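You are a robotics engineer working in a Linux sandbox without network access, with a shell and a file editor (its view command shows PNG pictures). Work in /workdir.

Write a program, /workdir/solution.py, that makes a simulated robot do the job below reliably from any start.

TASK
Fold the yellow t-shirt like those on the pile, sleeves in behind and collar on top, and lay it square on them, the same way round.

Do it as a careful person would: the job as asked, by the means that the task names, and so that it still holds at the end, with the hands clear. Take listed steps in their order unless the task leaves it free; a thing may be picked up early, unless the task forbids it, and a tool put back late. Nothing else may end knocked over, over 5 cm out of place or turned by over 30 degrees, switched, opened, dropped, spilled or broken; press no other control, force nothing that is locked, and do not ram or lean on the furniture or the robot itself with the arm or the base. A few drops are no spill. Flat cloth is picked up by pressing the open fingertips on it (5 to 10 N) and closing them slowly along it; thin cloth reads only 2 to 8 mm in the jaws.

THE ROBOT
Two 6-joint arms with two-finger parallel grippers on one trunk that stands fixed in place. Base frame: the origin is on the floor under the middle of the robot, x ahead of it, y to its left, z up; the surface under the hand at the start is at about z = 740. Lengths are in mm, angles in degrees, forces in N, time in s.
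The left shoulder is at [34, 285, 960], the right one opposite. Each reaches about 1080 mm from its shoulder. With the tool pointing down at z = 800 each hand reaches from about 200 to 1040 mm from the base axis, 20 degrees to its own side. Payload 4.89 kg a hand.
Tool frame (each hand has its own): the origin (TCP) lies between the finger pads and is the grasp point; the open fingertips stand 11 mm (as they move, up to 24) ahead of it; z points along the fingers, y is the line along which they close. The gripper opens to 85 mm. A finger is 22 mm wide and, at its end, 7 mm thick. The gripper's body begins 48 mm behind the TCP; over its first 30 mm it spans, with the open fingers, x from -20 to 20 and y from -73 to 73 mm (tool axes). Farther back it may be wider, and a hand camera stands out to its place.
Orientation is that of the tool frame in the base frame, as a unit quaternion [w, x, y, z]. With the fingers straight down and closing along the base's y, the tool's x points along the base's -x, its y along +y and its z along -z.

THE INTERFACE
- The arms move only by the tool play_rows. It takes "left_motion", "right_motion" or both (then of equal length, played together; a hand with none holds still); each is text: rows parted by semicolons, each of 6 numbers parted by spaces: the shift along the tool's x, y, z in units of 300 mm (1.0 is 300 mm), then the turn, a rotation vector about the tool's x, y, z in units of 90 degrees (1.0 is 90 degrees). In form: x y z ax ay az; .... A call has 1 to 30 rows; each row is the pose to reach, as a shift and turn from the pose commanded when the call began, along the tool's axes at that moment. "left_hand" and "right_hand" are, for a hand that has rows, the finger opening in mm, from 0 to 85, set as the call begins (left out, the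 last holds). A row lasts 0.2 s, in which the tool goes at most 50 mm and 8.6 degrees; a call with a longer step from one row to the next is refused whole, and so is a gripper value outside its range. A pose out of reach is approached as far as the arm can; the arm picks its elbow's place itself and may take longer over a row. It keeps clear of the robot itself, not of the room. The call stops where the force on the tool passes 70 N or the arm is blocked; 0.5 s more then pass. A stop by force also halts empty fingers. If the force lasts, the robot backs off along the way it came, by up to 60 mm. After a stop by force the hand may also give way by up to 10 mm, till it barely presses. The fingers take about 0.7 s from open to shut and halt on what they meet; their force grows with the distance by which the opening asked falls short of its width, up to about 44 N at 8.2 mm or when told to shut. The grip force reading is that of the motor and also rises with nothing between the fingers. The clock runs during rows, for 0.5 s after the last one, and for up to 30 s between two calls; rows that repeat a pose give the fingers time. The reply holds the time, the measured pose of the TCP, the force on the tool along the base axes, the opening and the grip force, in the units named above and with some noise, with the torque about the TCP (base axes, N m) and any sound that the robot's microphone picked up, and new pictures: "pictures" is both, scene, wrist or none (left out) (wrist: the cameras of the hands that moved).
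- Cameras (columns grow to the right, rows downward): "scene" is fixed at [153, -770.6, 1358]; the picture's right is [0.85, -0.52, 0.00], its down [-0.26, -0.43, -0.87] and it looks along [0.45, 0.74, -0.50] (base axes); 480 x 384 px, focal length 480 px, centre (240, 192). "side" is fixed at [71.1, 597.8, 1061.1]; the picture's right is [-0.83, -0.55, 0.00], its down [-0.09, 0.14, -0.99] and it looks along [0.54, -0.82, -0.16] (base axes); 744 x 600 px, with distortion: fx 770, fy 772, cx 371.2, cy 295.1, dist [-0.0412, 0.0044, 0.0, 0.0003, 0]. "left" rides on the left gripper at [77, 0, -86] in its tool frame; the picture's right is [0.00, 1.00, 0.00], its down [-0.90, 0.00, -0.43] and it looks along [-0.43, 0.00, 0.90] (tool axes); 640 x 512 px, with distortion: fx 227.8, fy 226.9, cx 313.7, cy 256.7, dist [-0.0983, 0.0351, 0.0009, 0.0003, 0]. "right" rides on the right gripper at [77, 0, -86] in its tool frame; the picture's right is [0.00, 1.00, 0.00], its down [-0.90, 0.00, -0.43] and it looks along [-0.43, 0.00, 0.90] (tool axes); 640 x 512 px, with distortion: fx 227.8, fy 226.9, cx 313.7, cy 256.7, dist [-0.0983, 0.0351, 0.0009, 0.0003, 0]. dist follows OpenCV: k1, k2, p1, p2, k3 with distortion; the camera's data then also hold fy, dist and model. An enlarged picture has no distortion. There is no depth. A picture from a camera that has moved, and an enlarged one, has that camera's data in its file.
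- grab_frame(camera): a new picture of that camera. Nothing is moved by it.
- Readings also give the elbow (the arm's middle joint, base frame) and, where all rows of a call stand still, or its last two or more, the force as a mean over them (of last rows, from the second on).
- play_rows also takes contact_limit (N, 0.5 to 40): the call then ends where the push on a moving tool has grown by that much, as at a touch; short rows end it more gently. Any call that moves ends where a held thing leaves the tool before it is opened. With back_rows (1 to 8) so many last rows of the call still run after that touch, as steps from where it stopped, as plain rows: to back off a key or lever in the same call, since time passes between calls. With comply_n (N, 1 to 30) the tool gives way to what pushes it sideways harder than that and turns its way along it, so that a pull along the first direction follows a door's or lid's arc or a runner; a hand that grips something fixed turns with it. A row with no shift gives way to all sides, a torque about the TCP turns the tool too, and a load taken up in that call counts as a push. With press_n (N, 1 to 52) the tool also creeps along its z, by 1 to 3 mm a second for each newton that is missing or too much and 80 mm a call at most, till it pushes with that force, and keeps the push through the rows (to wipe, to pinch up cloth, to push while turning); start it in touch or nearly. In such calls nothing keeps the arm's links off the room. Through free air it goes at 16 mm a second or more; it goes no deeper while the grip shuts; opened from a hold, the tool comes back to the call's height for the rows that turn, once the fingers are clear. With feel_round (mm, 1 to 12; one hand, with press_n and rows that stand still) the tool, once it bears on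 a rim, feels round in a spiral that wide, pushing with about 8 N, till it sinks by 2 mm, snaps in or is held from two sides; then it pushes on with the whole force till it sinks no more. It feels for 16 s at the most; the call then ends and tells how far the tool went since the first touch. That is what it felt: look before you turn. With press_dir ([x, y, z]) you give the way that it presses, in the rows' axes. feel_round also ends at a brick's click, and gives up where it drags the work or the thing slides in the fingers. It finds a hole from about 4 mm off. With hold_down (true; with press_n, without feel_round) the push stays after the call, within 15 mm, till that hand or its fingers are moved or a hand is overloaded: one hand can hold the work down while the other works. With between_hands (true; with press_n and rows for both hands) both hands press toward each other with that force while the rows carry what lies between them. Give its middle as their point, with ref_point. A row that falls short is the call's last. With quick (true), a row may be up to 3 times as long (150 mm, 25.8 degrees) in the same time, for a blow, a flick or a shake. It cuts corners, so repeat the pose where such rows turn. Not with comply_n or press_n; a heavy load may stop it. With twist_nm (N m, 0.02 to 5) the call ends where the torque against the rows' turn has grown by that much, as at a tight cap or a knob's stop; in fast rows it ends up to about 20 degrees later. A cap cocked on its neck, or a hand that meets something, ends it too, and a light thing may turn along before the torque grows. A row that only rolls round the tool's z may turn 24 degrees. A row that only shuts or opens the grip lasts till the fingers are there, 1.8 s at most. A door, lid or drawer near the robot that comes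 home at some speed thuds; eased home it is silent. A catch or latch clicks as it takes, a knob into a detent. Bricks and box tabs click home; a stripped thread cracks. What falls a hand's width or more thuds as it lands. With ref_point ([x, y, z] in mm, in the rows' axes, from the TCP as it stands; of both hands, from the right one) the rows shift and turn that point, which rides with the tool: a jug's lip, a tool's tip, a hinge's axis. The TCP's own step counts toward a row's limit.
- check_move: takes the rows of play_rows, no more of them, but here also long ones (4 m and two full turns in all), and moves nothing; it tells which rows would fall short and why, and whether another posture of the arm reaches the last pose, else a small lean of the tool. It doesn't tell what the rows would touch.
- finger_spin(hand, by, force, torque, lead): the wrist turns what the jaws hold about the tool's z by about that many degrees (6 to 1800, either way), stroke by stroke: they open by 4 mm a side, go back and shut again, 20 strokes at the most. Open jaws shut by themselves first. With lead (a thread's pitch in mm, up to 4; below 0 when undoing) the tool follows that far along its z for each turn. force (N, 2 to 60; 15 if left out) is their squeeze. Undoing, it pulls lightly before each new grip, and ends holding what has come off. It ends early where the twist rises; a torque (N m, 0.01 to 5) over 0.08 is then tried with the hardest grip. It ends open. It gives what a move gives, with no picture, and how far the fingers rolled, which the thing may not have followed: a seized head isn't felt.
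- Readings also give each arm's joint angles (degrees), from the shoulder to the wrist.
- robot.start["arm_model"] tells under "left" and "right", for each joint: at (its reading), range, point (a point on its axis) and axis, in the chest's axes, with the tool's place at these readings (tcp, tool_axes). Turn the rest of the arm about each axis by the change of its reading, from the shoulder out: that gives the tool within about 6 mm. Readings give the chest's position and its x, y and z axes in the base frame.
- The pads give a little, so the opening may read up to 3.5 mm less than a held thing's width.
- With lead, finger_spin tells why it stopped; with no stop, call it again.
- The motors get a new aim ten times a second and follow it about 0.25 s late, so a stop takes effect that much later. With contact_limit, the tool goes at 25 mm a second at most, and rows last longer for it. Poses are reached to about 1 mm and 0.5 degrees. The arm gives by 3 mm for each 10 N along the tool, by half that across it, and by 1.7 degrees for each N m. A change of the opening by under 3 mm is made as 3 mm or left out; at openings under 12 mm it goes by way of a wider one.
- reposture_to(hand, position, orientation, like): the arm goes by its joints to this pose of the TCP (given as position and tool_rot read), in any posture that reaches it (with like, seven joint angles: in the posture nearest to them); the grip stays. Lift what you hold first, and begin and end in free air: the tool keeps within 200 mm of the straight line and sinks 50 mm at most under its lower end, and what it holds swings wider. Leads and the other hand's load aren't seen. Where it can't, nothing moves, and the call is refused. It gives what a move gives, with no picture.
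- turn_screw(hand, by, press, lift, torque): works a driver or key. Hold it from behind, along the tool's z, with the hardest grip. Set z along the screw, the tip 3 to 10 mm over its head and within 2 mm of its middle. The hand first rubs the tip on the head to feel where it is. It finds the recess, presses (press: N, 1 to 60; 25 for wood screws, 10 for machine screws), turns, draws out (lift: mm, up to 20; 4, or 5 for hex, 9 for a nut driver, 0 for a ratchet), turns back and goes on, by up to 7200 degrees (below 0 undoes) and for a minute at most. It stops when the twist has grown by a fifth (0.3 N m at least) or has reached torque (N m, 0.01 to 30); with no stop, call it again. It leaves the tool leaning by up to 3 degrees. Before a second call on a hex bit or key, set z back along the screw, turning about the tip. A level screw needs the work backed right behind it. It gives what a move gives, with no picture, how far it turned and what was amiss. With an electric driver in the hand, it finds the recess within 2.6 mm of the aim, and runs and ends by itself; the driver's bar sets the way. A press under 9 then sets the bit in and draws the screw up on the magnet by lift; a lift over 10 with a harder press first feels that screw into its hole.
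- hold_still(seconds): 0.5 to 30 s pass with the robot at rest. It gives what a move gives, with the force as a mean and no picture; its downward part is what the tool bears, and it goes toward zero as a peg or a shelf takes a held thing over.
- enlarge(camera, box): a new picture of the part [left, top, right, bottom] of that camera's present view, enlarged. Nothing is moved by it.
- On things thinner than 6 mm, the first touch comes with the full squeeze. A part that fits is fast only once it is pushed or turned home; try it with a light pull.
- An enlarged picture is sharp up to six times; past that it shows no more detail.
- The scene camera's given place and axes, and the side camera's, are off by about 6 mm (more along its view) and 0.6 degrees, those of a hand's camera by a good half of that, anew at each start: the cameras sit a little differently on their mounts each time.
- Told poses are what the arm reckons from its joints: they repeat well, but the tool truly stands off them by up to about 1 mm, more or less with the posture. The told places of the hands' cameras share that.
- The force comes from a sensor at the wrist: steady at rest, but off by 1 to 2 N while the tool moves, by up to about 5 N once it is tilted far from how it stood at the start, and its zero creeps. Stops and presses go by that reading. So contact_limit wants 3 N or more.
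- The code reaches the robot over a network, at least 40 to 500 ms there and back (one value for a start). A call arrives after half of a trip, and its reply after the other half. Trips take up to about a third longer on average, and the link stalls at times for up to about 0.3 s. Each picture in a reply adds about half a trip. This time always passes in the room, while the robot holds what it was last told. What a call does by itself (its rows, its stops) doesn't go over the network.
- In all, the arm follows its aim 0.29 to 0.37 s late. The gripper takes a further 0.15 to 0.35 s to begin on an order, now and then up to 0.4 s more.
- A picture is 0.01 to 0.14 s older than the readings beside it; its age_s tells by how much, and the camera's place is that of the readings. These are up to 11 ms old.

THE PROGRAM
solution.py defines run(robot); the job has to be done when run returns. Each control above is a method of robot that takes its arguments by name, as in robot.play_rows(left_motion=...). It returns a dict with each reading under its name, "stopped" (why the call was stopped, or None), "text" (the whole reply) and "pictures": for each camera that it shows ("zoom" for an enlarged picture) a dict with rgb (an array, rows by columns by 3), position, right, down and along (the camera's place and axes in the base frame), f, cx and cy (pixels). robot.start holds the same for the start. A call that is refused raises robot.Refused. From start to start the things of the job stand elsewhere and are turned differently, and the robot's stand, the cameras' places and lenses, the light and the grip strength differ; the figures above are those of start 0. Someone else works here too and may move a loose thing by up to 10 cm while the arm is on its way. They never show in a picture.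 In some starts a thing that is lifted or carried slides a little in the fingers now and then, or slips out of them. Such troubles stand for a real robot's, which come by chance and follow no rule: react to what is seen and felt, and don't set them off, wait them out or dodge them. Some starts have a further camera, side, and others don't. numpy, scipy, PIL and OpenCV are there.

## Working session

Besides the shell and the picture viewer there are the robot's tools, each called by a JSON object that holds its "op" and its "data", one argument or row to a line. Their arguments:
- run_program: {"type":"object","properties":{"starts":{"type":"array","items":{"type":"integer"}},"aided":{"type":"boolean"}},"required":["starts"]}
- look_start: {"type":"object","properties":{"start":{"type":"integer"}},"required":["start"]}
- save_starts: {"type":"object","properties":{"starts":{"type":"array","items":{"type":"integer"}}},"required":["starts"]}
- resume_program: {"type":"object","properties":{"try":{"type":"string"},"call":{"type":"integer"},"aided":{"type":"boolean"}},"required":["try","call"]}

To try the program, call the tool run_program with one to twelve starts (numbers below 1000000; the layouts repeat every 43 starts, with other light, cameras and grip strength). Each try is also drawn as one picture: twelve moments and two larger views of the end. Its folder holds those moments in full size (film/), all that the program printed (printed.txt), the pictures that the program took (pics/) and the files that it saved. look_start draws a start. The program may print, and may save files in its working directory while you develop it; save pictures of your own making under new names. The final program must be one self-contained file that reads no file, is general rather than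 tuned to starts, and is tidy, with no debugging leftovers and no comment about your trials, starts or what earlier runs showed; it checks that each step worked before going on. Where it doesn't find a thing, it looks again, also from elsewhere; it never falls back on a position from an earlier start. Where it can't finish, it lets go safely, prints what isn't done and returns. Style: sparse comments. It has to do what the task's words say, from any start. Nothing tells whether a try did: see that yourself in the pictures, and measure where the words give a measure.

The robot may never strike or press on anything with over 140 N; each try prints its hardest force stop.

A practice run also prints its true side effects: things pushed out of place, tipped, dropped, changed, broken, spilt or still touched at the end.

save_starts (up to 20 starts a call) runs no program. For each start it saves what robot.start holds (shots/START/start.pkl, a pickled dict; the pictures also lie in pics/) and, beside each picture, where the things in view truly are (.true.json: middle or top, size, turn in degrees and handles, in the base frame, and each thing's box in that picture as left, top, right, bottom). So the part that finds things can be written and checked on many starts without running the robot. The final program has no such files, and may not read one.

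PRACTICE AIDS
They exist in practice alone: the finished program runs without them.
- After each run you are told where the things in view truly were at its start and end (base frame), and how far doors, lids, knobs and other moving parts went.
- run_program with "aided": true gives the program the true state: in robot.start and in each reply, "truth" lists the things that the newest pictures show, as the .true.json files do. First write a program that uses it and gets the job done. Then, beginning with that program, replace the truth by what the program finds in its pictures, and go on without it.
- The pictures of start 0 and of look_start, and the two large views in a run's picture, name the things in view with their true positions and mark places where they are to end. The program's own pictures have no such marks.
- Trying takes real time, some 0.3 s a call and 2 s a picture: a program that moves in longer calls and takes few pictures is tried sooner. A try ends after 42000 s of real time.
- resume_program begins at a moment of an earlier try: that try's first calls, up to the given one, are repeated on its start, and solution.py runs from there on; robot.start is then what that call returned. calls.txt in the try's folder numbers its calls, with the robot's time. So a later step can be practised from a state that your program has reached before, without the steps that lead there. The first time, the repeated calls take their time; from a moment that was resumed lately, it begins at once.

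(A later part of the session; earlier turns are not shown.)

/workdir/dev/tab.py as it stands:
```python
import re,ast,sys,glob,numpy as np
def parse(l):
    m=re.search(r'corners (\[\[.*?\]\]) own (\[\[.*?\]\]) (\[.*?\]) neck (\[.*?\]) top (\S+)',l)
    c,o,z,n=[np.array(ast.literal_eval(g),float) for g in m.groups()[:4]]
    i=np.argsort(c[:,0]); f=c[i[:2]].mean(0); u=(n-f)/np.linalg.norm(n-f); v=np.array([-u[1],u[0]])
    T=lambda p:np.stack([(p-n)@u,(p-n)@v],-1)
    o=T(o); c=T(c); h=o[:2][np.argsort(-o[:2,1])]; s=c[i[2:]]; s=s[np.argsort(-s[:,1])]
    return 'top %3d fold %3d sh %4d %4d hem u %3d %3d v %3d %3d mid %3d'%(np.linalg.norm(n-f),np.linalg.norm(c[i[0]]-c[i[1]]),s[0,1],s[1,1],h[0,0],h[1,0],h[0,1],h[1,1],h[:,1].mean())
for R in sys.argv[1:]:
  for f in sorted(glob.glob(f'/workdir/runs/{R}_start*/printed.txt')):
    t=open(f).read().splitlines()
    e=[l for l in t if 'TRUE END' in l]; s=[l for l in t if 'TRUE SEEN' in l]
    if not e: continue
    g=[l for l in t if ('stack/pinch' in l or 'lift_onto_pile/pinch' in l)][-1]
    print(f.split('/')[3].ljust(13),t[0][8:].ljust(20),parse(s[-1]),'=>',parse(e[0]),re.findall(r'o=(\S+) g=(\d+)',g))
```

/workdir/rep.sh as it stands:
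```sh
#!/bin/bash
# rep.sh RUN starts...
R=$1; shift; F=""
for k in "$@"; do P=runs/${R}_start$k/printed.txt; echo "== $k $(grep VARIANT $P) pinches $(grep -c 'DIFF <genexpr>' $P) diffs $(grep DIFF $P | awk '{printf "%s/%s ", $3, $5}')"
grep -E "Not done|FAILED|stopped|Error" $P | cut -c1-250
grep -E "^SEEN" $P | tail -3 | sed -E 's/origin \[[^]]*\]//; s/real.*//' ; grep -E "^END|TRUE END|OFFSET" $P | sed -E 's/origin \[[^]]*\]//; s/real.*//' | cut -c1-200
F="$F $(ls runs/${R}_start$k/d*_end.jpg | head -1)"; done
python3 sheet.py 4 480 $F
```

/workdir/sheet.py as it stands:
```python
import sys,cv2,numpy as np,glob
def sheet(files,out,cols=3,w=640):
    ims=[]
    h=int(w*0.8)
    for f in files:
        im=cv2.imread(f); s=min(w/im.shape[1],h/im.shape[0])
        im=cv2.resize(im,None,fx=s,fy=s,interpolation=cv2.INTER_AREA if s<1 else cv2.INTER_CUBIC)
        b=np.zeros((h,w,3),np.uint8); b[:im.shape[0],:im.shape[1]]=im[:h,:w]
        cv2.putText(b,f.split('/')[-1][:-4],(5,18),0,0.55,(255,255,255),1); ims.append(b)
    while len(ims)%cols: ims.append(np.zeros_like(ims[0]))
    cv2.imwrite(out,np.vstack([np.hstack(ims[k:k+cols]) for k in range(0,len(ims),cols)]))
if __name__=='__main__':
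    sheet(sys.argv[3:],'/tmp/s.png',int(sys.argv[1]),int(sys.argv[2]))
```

```bash
cd /workdir; sed -i 's/F="$F $(ls runs\/${R}_start$k\/d\*_end.jpg | head -1)"/F="$F $(ls runs\/${R}_start$k\/d*_{seen,end}.jpg 2>\/dev\/null | sort | tail -1)"/' rep.sh; ./rep.sh 015 86 112 107 99 52 62 46 44 45 49 51 55 | grep -v "^SEEN"; python3 dev/tab.py 015
```

```text
== 86 VARIANT 0 (0, 4) (6.5, -16) pinches 0 diffs 0/10 3/10 0/10 3/10 0/10 0/10 0/12 6/20 3/10 0/10 3/12 
OFFSET [1, 4] 1.2
END  yaw -29.7 endyaw -2.9 L 231.1 W 187.6 endW 171.8 over 6.3 neck [231, 0] 
   TRUE END corners [[-108, -85], [98, -89], [98, 102], [-107, 86]] own [[72, 40], [81, -50], [23, 40], [29, -31]] [792, 785, 798, 799] neck [105, 10] top 816.0 0.29
== 112 VARIANT 26 (-2, 7) (6.5, -14) pinches 0 diffs 0/10 0/10 0/10 0/10 0/10 0/10 0/12 3/20 3/10 0/10 3/12 
OFFSET [-7, 0] -0.7
END  yaw -26.1 endyaw -0.4 L 231.6 W 178.7 endW 167.2 over 4.8 neck [232, -2] 
   TRUE END corners [[-117, -82], [89, -93], [96, 84], [-121, 80]] own [[55, 31], [70, -40], [13, 49], [30, -45]] [793, 785, 794, 795] neck [97, -7] top 816.0 0.28
== 107 VARIANT 21 (-2, 7) (6.5, -14) pinches 0 diffs 0/10 3/10 0/10 0/10 0/10 0/10 0/12 6/20 3/10 0/10 3/12 
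OFFSET [1, 6] 1.9
END  yaw -8.4 endyaw 0.5 L 236.3 W 185.8 endW 174.1 over 5.2 neck [236, -2] 
   TRUE END corners [[-108, -87], [104, -83], [95, 104], [-120, 84]] own [[54, 57], [75, -46], [19, 56], [43, -32]] [786, 786, 796, 805] neck [108, 5] top 813.0 0.3
== 99 VARIANT 13 (0, 4) (6.5, -16) pinches 0 diffs 0/10 3/10 0/10 0/10 0/10 0/10 0/12 6/20 3/10 0/10 3/12 
OFFSET [-5, -1] -0.6
END  yaw 14.8 endyaw -2.3 L 229.0 W 184.9 endW 179.5 over 3.1 neck [229, 3] 
   TRUE END corners [[-111, 88], [-123, -88], [88, -88], [97, 84]] own [[80, 39], [75, -47], [3, 48], [20, -45]] [787, 796, 793, 798] neck [96, -8] top 812.0 0.29
== 52 VARIANT 9 (2, 3) (7, -10) pinches 0 diffs 0/10 3/10 3/10 3/10 0/10 0/10 0/12 6/20 3/10 0/10 3/12 
OFFSET [0, 2] -2.2
END  yaw -28.4 endyaw -0.2 L 230.2 W 184.7 endW 176.5 over 3.5 neck [230, -9] 
   TRUE END corners [[-116, -81], [98, -93], [95, 96], [-110, 82]] own [[82, 38], [76, -37], [26, 48], [25, -40]] [791, 788, 793, 795] neck [105, -3] top 811.0 0.29
== 62 VARIANT 19 (0, 4) (6.5, -16) pinches 0 diffs 0/10 3/10 3/10 0/10 0/10 3/10 0/12 6/20 3/10 0/10 3/12 
OFFSET [3, 3] -0.6
END  yaw -8.8 endyaw -0.6 L 239.0 W 183.2 endW 177.9 over 5.1 neck [239, -1] 
   TRUE END corners [[-113, -84], [105, -84], [107, 90], [-112, 88]] own [[66, 45], [80, -51], [17, 58], [34, -43]] [792, 786, 794, 796] neck [111, -2] top 814.0 0.29
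== 46 VARIANT 3 (-2, 7) (6.5, -14) pinches 0 diffs 0/10 0/10 0/10 3/10 0/10 0/10 0/12 3/20 3/10 0/10 3/12 
OFFSET [3, -4] -1.4
END  yaw -29.0 endyaw -1.4 L 236.6 W 188.4 endW 176.1 over 4.8 neck [237, 5] 
   TRUE END corners [[-113, -88], [94, -103], [103, 94], [-108, 89]] own [[77, 35], [69, -51], [33, 39], [38, -46]] [785, 786, 794, 802] neck [112, -6] top 815.0 0.3
== 44 VARIANT 1 (2, 3) (7, -10) pinches 0 diffs 0/10 0/10 3/10 3/10 0/10 0/10 0/12 3/20 3/10 3/10 27/12 30/12 3/10 0/10 3/12 
Not done: getting it square on the pile (its edges are more than 25 mm from those of the pile).
OFFSET [-10, 3] 4.3
END  yaw -10.5 endyaw -4.9 L 198.8 W 193.1 endW 161.5 over 14.1 neck [199, -22] 
   TRUE END corners [[-110, -83], [73, -89], [57, 104], [-106, 79]] own [[51, 102], [71, -36], [14, 42], [13, -35]] [743, 783, 789, 794] neck [74, 6] top 822.0 0.25
== 45 VARIANT 2 (0, 4) (6.5, -16) pinches 0 diffs 0/10 3/10 0/10 3/10 3/10 0/10 0/12 3/20 3/10 3/10 0/12 9/10 3/10 3/12 
Not done: getting it square on the pile (its edges are more than 25 mm from those of the pile).
OFFSET [-2, 33] 26.5
END  yaw 32.0 endyaw 9.3 L 256.8 W 170.5 endW 162.5 over 29.2 neck [253, 21] 
   TRUE END corners [[-150, -11], [9, -91], [93, 155], [40, 154]] own [[93, 97], [47, -46], [14, 45], [78, 141]] [755, 790, 805, 742] neck [36, -45] top 822.0 0.28
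== 49 VARIANT 6 (2, 3) (7, -10) pinches 0 diffs 0/10 6/10 3/10 6/10 3/10 3/10 3/10 3/10 0/12 3/20 3/10 3/10 3/12 
OFFSET [0, 4] 2.9
END  yaw -13.6 endyaw 1.4 L 229.4 W 190.6 endW 176.8 over 6.1 neck [229, -6] 
   TRUE END corners [[-102, -90], [102, -89], [91, 101], [-119, 85]] own [[74, 82], [76, -44], [23, 44], [21, -22]] [786, 797, 786, 792] neck [106, 0] top 812.0 0.3
== 51 VARIANT 8 (-2, 7) (6.5, -14) pinches 0 diffs 0/10 0/10 0/10 3/10 3/10 0/10 
Not done: folding the hem up, laying it on the pile, getting it square on the pile (the folded sides do not make a straight strip).
== 55 VARIANT 12 (0, 4) (6.5, -16) pinches 0 diffs 48/10 0/10 3/10 0/10 3/10 18/10 0/10 0/10 39/12 33/20 6/20 12/10 0/12 3/10 0/10 3/12 
OFFSET [-2, 3] 2.4
END  yaw -17.3 endyaw -3.0 L 235.4 W 193.2 endW 169.3 over 6.8 neck [235, 2] 
   TRUE END corners [[-121, -78], [93, -95], [92, 94], [-116, 87]] own [[76, 77], [77, -34], [22, 46], [25, -47]] [785, 792, 792, 796] neck [103, -4] top 813.0 0.3
015_start107  21 (-2, 7) (6.5, -14) top 211 fold 170 sh   71  -80 hem u -16 -22 v  19 -20 mid   0 => top 222 fold 171 sh   99  -87 hem u -52 -34 v  53 -50 mid   1 [('6.5', '33'), ('6.5', '33')]
015_start112  26 (-2, 7) (6.5, -14) top 208 fold 166 sh   76  -85 hem u  -7 -10 v  16 -16 mid   0 => top 216 fold 162 sh   90  -86 hem u -43 -26 v  36 -33 mid   1 [('6.0', '38'), ('7.2', '37')]
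015_start44   1 (2, 3) (7, -10)    top 157 fold 166 sh   99 -102 hem u  25  27 v  44 -50 mid  -2 => top 182 fold 162 sh   98  -94 hem u -18  -4 v  96 -41 mid  27 [('5.5', '36'), ('8.5', '36')]
015_start45   2 (0, 4) (6.5, -16)  top  75 fold 164 sh    8 -132 hem u 115  32 v  12  -6 mid   2 => top 106 fold 177 sh  198  196 hem u  64  10 v 138  -1 mid  68 [('2.4', '41'), ('2.4', '41')]
015_start46   3 (-2, 7) (6.5, -14) top 211 fold 174 sh   85  -79 hem u -15 -14 v  25  -8 mid   8 => top 222 fold 177 sh   99  -97 hem u -36 -41 v  39 -46 mid  -3 [('6.0', '36'), ('6.8', '36')]
015_start49   6 (2, 3) (7, -10)    top 209 fold 178 sh   81  -90 hem u  -6 -12 v  24 -41 mid  -8 => top 216 fold 175 sh  101  -88 hem u -31 -30 v  82 -43 mid  19 [('6.4', '32'), ('6.1', '32')]
015_start52   9 (2, 3) (7, -10)    top 201 fold 172 sh   82  -89 hem u  -2  -3 v  23 -18 mid   2 => top 218 fold 163 sh   98  -90 hem u -23 -28 v  40 -34 mid   3 [('7.8', '26'), ('6.7', '26')]
015_start55   12 (0, 4) (6.5, -16) top 206 fold 163 sh   80  -86 hem u  -1  -2 v  21 -22 mid   0 => top 221 fold 165 sh   97  -91 hem u -30 -24 v  79 -30 mid  24 [('7.2', '22'), ('7.6', '22')]
015_start62   19 (0, 4) (6.5, -16) top 210 fold 171 sh   78  -80 hem u -35 -16 v  56 -21 mid  17 => top 223 fold 172 sh   91  -82 hem u -45 -30 v  46 -49 mid  -1 [('6.9', '26'), ('6.4', '25')]
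015_start86   0 (0, 4) (6.5, -16)  top 210 fold 173 sh   84  -81 hem u -12  -9 v  30 -18 mid   6 => top 212 fold 171 sh   92  -98 hem u -31 -26 v  31 -58 mid -13 [('8.4', '23'), ('7.1', '22')]
015_start99   13 (0, 4) (6.5, -16) top 206 fold 179 sh   88  -81 hem u  -4   0 v  35 -24 mid   5 => top 213 fold 176 sh   91  -80 hem u -17 -19 v  46 -39 mid   3 [('6.4', '29'), ('7.2', '29')]
```

View /tmp/s.png

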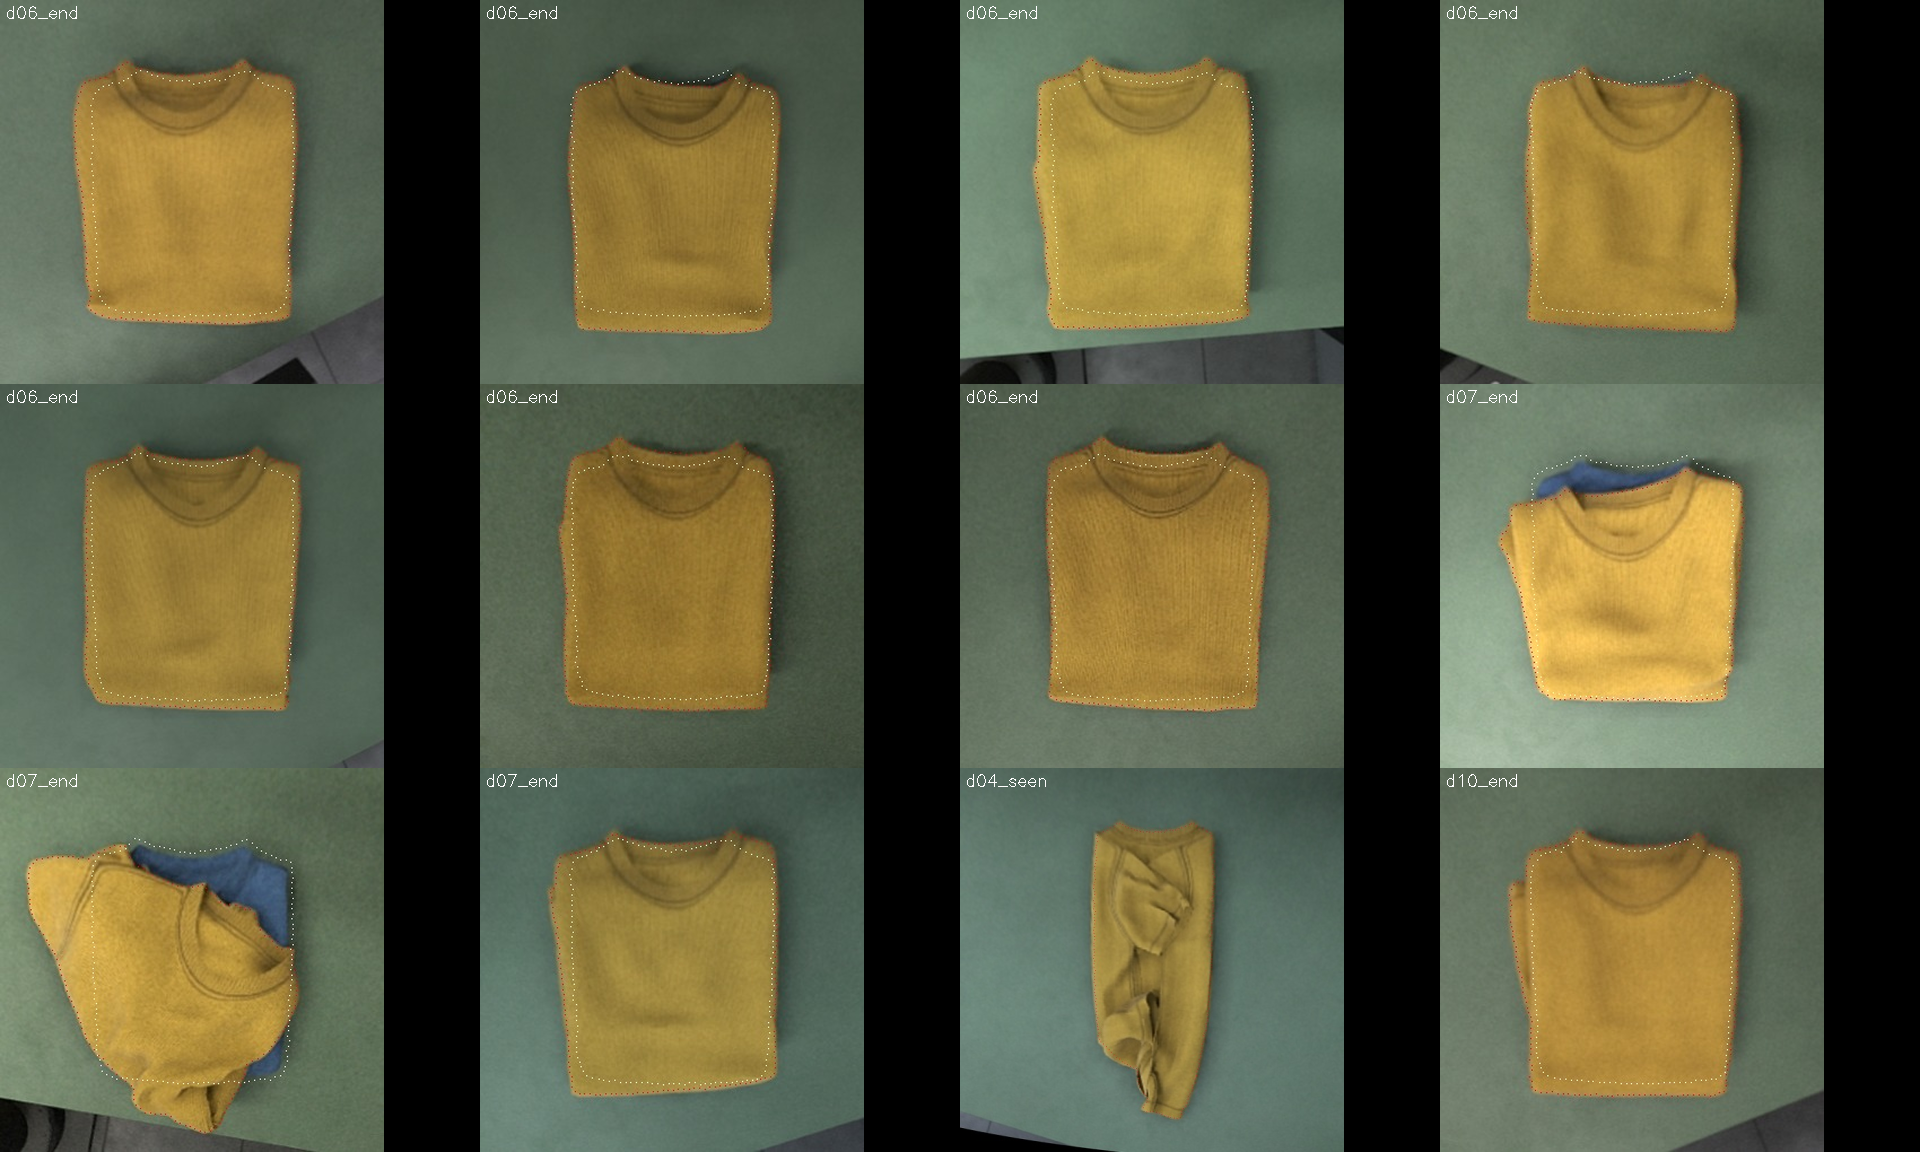

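```bash
cd /workdir/dev && wc -l main.py && sed -n 1,420p main.py
```

```text
770 main.py
"""Folds the yellow t-shirt like those on the pile and lays it square on them.

The shirt lies back up. Its sides are folded in and its hem is folded up to the
collar. The pack is then turned round on the table, lifted by the fold with both
hands and drawn over the pile, which brings the collar on top.
"""
from contextlib import suppress

import cv2
import numpy as np
from scipy.ndimage import distance_transform_edt, map_coordinates
from scipy.optimize import least_squares
from scipy.spatial import cKDTree
from scipy.spatial.transform import Rotation
from scipy.stats import theilslopes

HANDS = ('left', 'right')
SIDE = {'left': 1, 'right': -1}
OTHER = {'left': 'right', 'right': 'left'}
UP = np.array([0.0, 0.0, 1.0])

TABLE = 740.0
TIP = 24.0          # ends of the nearly shut fingers, ahead of the TCP
OPEN = 85.0
EMPTY = 0.7         # shut jaws read less than this with nothing in them
CELL = 1.5          # grid of the top views
THICKNESS = 21.0    # of a folded t-shirt
WRIST = 266.0       # from the fingertips back to the wrist
HEM, SLEEVE = (2, 0), (8, 4)
LOOKOUTS = ((600, 0), (550, -400), (550, 400), (420, 0), (750, 0))


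class Trouble(Exception):
    pass


class Stopped(Trouble):
    pass


# ---------------------------------------------------------------- geometry

def unit(v):
    return np.asarray(v, float) / np.linalg.norm(v)


def at(xy, z=0.0):
    return np.array([xy[0], xy[1], z], float)


def heading(v):
    return float(np.degrees(np.arctan2(v[1], v[0])))


def wrap(angle, period=360.0):
    return (angle + period / 2) % period - period / 2


def turn(axis, angle):
    return Rotation.from_rotvec(unit(axis) * np.radians(angle)).as_matrix()


def down(yaw):
    return turn(UP, yaw) @ np.diag([-1.0, 1.0, -1.0])


class Frame:
    """Level axes: u along the heading, v to its left."""

    def __init__(self, origin, yaw):
        self.origin, self.yaw = np.asarray(origin, float)[:2], yaw
        self.u = turn(UP, yaw)[:2, 0]
        self.v = turn(UP, yaw)[:2, 1]

    def __call__(self, u, v):
        return self.origin + u * self.u + v * self.v

    def local(self, points):
        offset = np.asarray(points)[..., :2] - self.origin
        return offset @ self.u, offset @ self.v

    def toward(self, other, share):
        return Frame(self.origin + share * (other.origin - self.origin), self.yaw + share * wrap(other.yaw - self.yaw))


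class Outline:
    """A garment's rim, with axes from the middle of its straight end to its collar end."""

    def __init__(self, rim, yaw, straight=0.8):
        self.rim = rim
        for _ in range(3):
            axes = Frame(rim.mean(axis=0), yaw)
            u, v = axes.local(rim)
            share = (u - u.min()) / np.ptp(u)
            flank = (share > 0.1) & (share < straight)
            mid = (v[flank].min() + v[flank].max()) / 2
            sides = {s: self.line(u, v, flank & (s * (v - mid) > 0)) for s in (1, -1)}
            yaw += np.degrees(np.arctan((sides[1][0] + sides[-1][0]) / 2))
        skew, base = self.line(v, u, (share < 0.3) & (abs(v - mid) < 0.35 * np.ptp(v[flank])))
        self.corner = {}
        for s, (slope, offset) in sides.items():
            across = offset + slope * base
            self.corner[s] = axes(base + skew * across, across)
        collar = v[u > u.max() - 16]
        self.neck = axes(u.max(), (collar.min() + collar.max()) / 2)
        self.axes = Frame((self.corner[1] + self.corner[-1]) / 2, yaw)
        self.end = Frame(self.axes.origin, heading(self.corner[1] - self.corner[-1]) - 90)
        self.end_width = np.linalg.norm(self.corner[1] - self.corner[-1])
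        self.width = sides[1][1] - sides[-1][1]
        self.length = self.axes.local(rim)[0].max()
        self.middle = Frame(self.axes(self.length / 2, 0), yaw)

    @staticmethod
    def line(x, y, chosen):
        if chosen.sum() < 8:
            raise Trouble('the garment shows no straight edges')
        return theilslopes(y[chosen], x[chosen])[:2]

    def overhang(self):
        u, v = self.axes.local(self.rim)
        return max(-u.min(), abs(v).max() - self.width / 2)


def centroid(rim):
    m = cv2.moments(rim.astype(np.float32))
    return np.array([m['m10'], m['m01']]) / m['m00']


def area(rim):
    return cv2.contourArea(rim.astype(np.float32))


def collar_heading(rim):
    """The heading of a flat or folded t-shirt: along its mirror line, to the narrower end."""
    tree, middle = cKDTree(rim), centroid(rim)

    def lopsided(yaw):
        axes = Frame(middle, yaw)
        return tree.query(rim[::3] - 2 * np.outer(axes.local(rim[::3])[1], axes.v))[0].mean()

    yaw = min(range(180), key=lopsided)
    u, v = Frame(middle, yaw).local(rim)
    backwards = np.ptp(v[u > u.max() - 10]) > np.ptp(v[u < u.min() + 10])
    return wrap(yaw + 180.0 * backwards)


# ---------------------------------------------------------------- vision

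class View:
    """A hand camera's picture, down to the row where the fingers begin."""

    def __init__(self, hand, reply):
        picture = reply['pictures'][hand]
        self.hand = hand
        self.focal = np.array([picture['f'], picture.get('fy', picture['f'])])
        self.centre = np.array([picture['cx'], picture['cy']])
        self.dist = np.asarray(picture.get('dist', np.zeros(5)), float)
        self.told = (np.asarray(picture['position'], float),
                     np.column_stack([picture[k] for k in ('right', 'down', 'along')]))
        self.origin, self.axes = self.told
        clear = 0.12 if reply[hand + '_opening'] > 75 else 0.06
        rgb = picture['rgb'][:int(self.centre[1] + clear * self.focal[1])].astype(np.float32)
        rgb = cv2.GaussianBlur(rgb, (0, 0), 0.8) + 4
        self.tint = rgb / rgb.sum(axis=2, keepdims=True)

    def remount(self, error):
        origin, axes = self.told
        self.origin = origin + axes @ error[:3]
        self.axes = axes @ Rotation.from_rotvec(error[3:], degrees=True).as_matrix()
        return self

    def yellow(self):
        red, green, blue = np.moveaxis(self.tint, 2, 0)
        return (red - blue > 0.16) & (red > green) & (green > blue + 0.05)

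    def other_colours(self):
        table = np.median(self.tint[~self.yellow()], axis=0)
        return ((np.linalg.norm(self.tint - table, axis=2) > 0.095)
                & (np.linalg.norm(self.tint - 1 / 3, axis=2) > 0.065) & ~self.yellow())

    def pixels(self, points):
        x, y, depth = np.moveaxis((points - self.origin) @ self.axes, -1, 0)
        x, y = x / np.maximum(depth, 1), y / np.maximum(depth, 1)
        r2 = np.minimum(x * x + y * y, 5)
        k1, k2, p1, p2, k3 = self.dist
        gain = 1 + r2 * (k1 + r2 * (k2 + r2 * k3)) + 2 * (p1 * y + p2 * x) * (r2 < 5)
        return np.stack([x * gain + p2 * r2, y * gain + p1 * r2], axis=-1) * self.focal + self.centre

    def shows(self, pixels, margin=1):
        limit = np.array(self.tint.shape[1::-1]) - 1 - margin
        return ((pixels > margin) & (pixels < limit)).all(axis=-1)

    def on_level(self, pixels, z):
        plain = cv2.undistortPoints(((pixels - self.centre) / self.focal)[:, None], np.eye(3), self.dist)
        rays = np.column_stack([plain[:, 0], np.ones(len(pixels))]) @ self.axes.T
        return self.origin + rays * ((z - self.origin[2]) / rays[:, 2:])


class TopView:
    """Where a colour lies on a level; each spot is taken from the camera most nearly over it."""

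    def __init__(self, views, colour, middle, z, radius=420):
        self.corner = np.asarray(middle[:2], float) - radius
        steps = np.arange(0, 2 * radius, CELL)
        x, y = np.meshgrid(self.corner[0] + steps, self.corner[1] + steps)
        points = np.dstack([x, y, np.full_like(x, z)])
        self.mask = np.zeros(x.shape, np.uint8)
        nearest = np.full(x.shape, np.inf)
        for view in views:
            pixels = view.pixels(points)
            away = np.hypot(x - view.origin[0], y - view.origin[1])
            better = view.shows(pixels) & (away < nearest)
            found = cv2.remap(colour(view).astype(np.float32), pixels.astype(np.float32), None, cv2.INTER_LINEAR)
            self.mask[better] = found[better] > 0.5
            nearest[better] = away[better]
        self.seen = np.isfinite(nearest)

    def rims(self, least=15000):
        mask = cv2.morphologyEx(self.mask, cv2.MORPH_OPEN, patch(4))
        contours = cv2.findContours(mask, cv2.RETR_EXTERNAL, cv2.CHAIN_APPROX_NONE)[0]
        rims = [self.corner + CELL * c[:, 0] for c in contours]
        return sorted((rim for rim in rims if area(rim) > least), key=area, reverse=True)

    def behind(self, other):
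        self.seen &= cv2.dilate(other.mask, patch(10)) == 0
        return self

    def differs_from(self, rim, by=10):
        expected = np.zeros_like(self.mask)
        cv2.fillPoly(expected, [np.round((rim - self.corner) / CELL).astype(np.int32)], 1)
        wrong = ((expected != self.mask) & self.seen).astype(np.uint8)
        return cv2.erode(wrong, patch(by)).sum() > 20


def patch(size):
    return np.ones((round(size / CELL),) * 2, np.uint8)


def calibrate(views):
    """Finds how each hand's camera sits on its mount, by making its views of the flat shirt agree."""
    edges, fields = [], []
    for view in views:
        mask = view.yellow()
        contours = cv2.findContours(mask.astype(np.uint8), cv2.RETR_EXTERNAL, cv2.CHAIN_APPROX_NONE)[0]
        if not contours:
            return None
        edge = max(contours, key=cv2.contourArea)[::3, 0].astype(float)
        edges.append(edge[view.shows(edge, 4)])
        fields.append(cv2.GaussianBlur(distance_transform_edt(~mask) - distance_transform_edt(mask) + mask,
                                       (0, 0), 1))

    def carried(i, j):
        return views[j].pixels(views[i].on_level(edges[i], TABLE + 3))

    pairs = [(i, j, views[j].shows(carried(i, j), 12))
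             for i in range(len(views)) for j in range(len(views)) if i != j]
    spread = np.array([3.0, 3.0, 5.0, 0.4, 0.4, 0.4])

    def mounts(x):
        return {'left': x[:6] * spread, 'right': x[6:] * spread}

    def misfit(x):
        for view in views:
            view.remount(mounts(x)[view.hand])
        return np.concatenate([x] + [map_coordinates(fields[j], carried(i, j)[shared].T[::-1], order=1, mode='nearest')
                                     for i, j, shared in pairs])

    fit = least_squares(misfit, np.zeros(12), loss='soft_l1', max_nfev=25)
    return mounts(fit.x) if np.percentile(abs(fit.fun), 90) < 1.5 and abs(fit.x).max() < 4 else None


# ---------------------------------------------------------------- motion

class Arms:
    """Moves the hands; a pose is (place of the fingertips, rotation matrix)."""

    def __init__(self, robot):
        self.robot = robot
        self.reply = robot.start
        self.shoulder = {h: np.add(robot.start['chest position'], robot.start['arm_model'][h]['point'][0])
                         for h in HANDS}

    def pose(self, hand):
        w, x, y, z = self.reply[hand + '_tool_rot']
        rotation = Rotation.from_quat([x, y, z, w]).as_matrix()
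        return self.reply[hand + '_position'] + TIP * rotation[:, 2], rotation

    def holding(self):
        return {h for h in HANDS if EMPTY < self.reply[h + '_opening'] < 15}

    def stretch(self, hand, tip, rotation):
        """How far the forearm's end would be from the shoulder."""
        wrist = tip - WRIST * rotation[:, 2] - self.shoulder[hand]
        swing = heading(wrist) + SIDE[hand] * np.degrees(np.arcsin(134 / max(np.hypot(*wrist[:2]), 135)))
        plane = Frame((0, 0), swing)
        end = wrist - 100 * unit(np.cross(rotation[:, 2], at(plane.v)))
        return np.hypot(end[:2] @ plane.u, end[2])

    def within_reach(self, hand, tip, rotation, most=62):
        """The rotation, leaned no more than the arm needs to get there; None if it can't."""
        axis = np.cross(tip - self.shoulder[hand], UP)
        way = 1 if self.stretch(hand, tip, rotation) > 500 else -1
        for lean in range(most + 1):
            leaned = turn(axis, way * lean) @ rotation
            if 175 <= self.stretch(hand, tip, leaned) <= min(790 + 0.4 * lean, 813):
                return leaned
        return None

    def play(self, rows, grip=None, **options):
        for hand, steps in rows.items():
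            options[hand + '_motion'] = '; '.join(' '.join('%.5f' % n for n in row) for row in steps)
            if grip is not None:
                options[hand + '_hand'] = float(grip)
        self.reply = self.robot.play_rows(**options)
        if self.reply['stopped']:
            raise Stopped(self.reply['stopped'])

    def stay(self, hands, rows=1, **options):
        self.play({h: np.zeros((rows, 6)) for h in hands}, **options)

    def press(self, hands, force):
        for _ in range(3):
            self.stay(hands, 5, press_n=force)
            if all(self.reply[h + '_contact_force'][2] > force / 2 for h in hands):
                return

    def move(self, paths, step=45.0, grip=None, pictures='none', **options):
        """Takes the hands through their lists of poses together, by so many mm a row."""
        tracks = self.sample(paths, step)
        count = len(next(iter(tracks.values())))
        for first in range(0, count, 30):
            rows = {h: [self.row(h, *pose) for pose in track[first:first + 30]] for h, track in tracks.items()}
            self.play(rows, None if first else grip, pictures=pictures if first + 30 >= count else 'none', **options)
            for hand, track in tracks.items():
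                if np.linalg.norm(track[:first + 30][-1][0] - self.pose(hand)[0]) > 25:
                    raise Stopped('the %s arm fell short' % hand)

    def shift(self, hands, offsets, **options):
        self.move({h: [(self.pose(h)[0] + offset, self.pose(h)[1]) for offset in offsets] for h in hands}, **options)

    def row(self, hand, tip, rotation):
        start, axes = self.pose(hand)
        shift = axes.T @ (tip - start - TIP * (rotation[:, 2] - axes[:, 2]))
        return np.append(shift / 300, Rotation.from_matrix(axes.T @ rotation).as_rotvec(degrees=True) / 90)

    def sample(self, paths, step):
        legs = {}
        for hand, path in paths.items():
            knots = [self.pose(hand)] + [(tip, self.within_reach(hand, tip, r)) for tip, r in path]
            if any(r is None for _, r in knots):
                raise Trouble('the %s hand cannot reach that far' % hand)
            legs[hand] = [(p, r, q - p, Rotation.from_matrix(r.T @ s).as_rotvec())
                          for (p, r), (q, s) in zip(knots, knots[1:])]
        rows = np.max([[max(np.linalg.norm(shift) / step, np.degrees(np.linalg.norm(spin)) / 8, 1e-3)
                        for _, _, shift, spin in leg] for leg in legs.values()], axis=0)
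        ends = np.cumsum(rows)
        tracks = {h: [] for h in legs}
        for t in np.linspace(0, ends[-1], int(np.ceil(ends[-1])) + 1)[1:]:
            i = min(np.searchsorted(ends, t), len(ends) - 1)
            share = 1 - (ends[i] - t) / rows[i]
            for hand, leg in legs.items():
                tip, rotation, shift, spin = leg[i]
                tracks[hand].append((tip + share * shift, rotation @ Rotation.from_rotvec(share * spin).as_matrix()))
        return tracks


def nearer_hand(place):
    return 'left' if place[1] > 0 else 'right'


def abreast(hand, yaw, lean, pitch=0.0):
    """For hands side by side: jaws closing along the heading, camera and wrist leaning outward.

    A positive pitch points the fingers along the heading."""
    axes = Frame((0, 0), yaw)
    return turn(at(axes.v), -pitch) @ turn(at(axes.u), -SIDE[hand] * lean) @ down(yaw - SIDE[hand] * 90)


# ---------------------------------------------------------------- the job

class Job:
    def __init__(self, robot):
        self.arms = Arms(robot)
        self.mounts = {h: np.zeros(6) for h in HANDS}
        self.flat = self.shirt = self.pile = self.pile_top = None

    # looking

    def views(self, hands=HANDS):
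        return [View(h, self.arms.reply).remount(self.mounts[h]) for h in hands]

    def travel(self, goals, **options):
        """Up from the work, sideways, then to the goals, so that the hands pass each other clear."""
        for last_try in (False, True):
            paths = {}
            for hand, (goal, rotation) in goals.items():
                tip, now = self.arms.pose(hand)
                z = max(tip[2], TABLE + 130)
                across = at((0.7 * tip[0] + 0.3 * goal[0], goal[1]), max(z, goal[2] - 100))
                paths[hand] = [(at(tip, z), now), (across, rotation), (goal, rotation)]
            try:
                return self.arms.move(paths, **options)
            except Stopped:
                if last_try:
                    raise
                self.back_off()

    def back_off(self):
        """Raises the hands, away from the trunk and from each other."""
        for hand in HANDS:
            with suppress(Trouble):
                self.arms.shift([hand], [np.array([25, SIDE[hand] * 60, 90])], step=25)

    def look_from(self, place, height, apart=130, inward=0):
        self.travel({h: (at(place(32, SIDE[h] * apart), TABLE + height), down(place.yaw - SIDE[h] * inward))
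                     for h in HANDS}, grip=OPEN, pictures='wrist')
        return self.views()

    def yellow_rim(self, place, height, level):
        """Looks down on the shirt, and again from over its middle if it lies elsewhere."""
```

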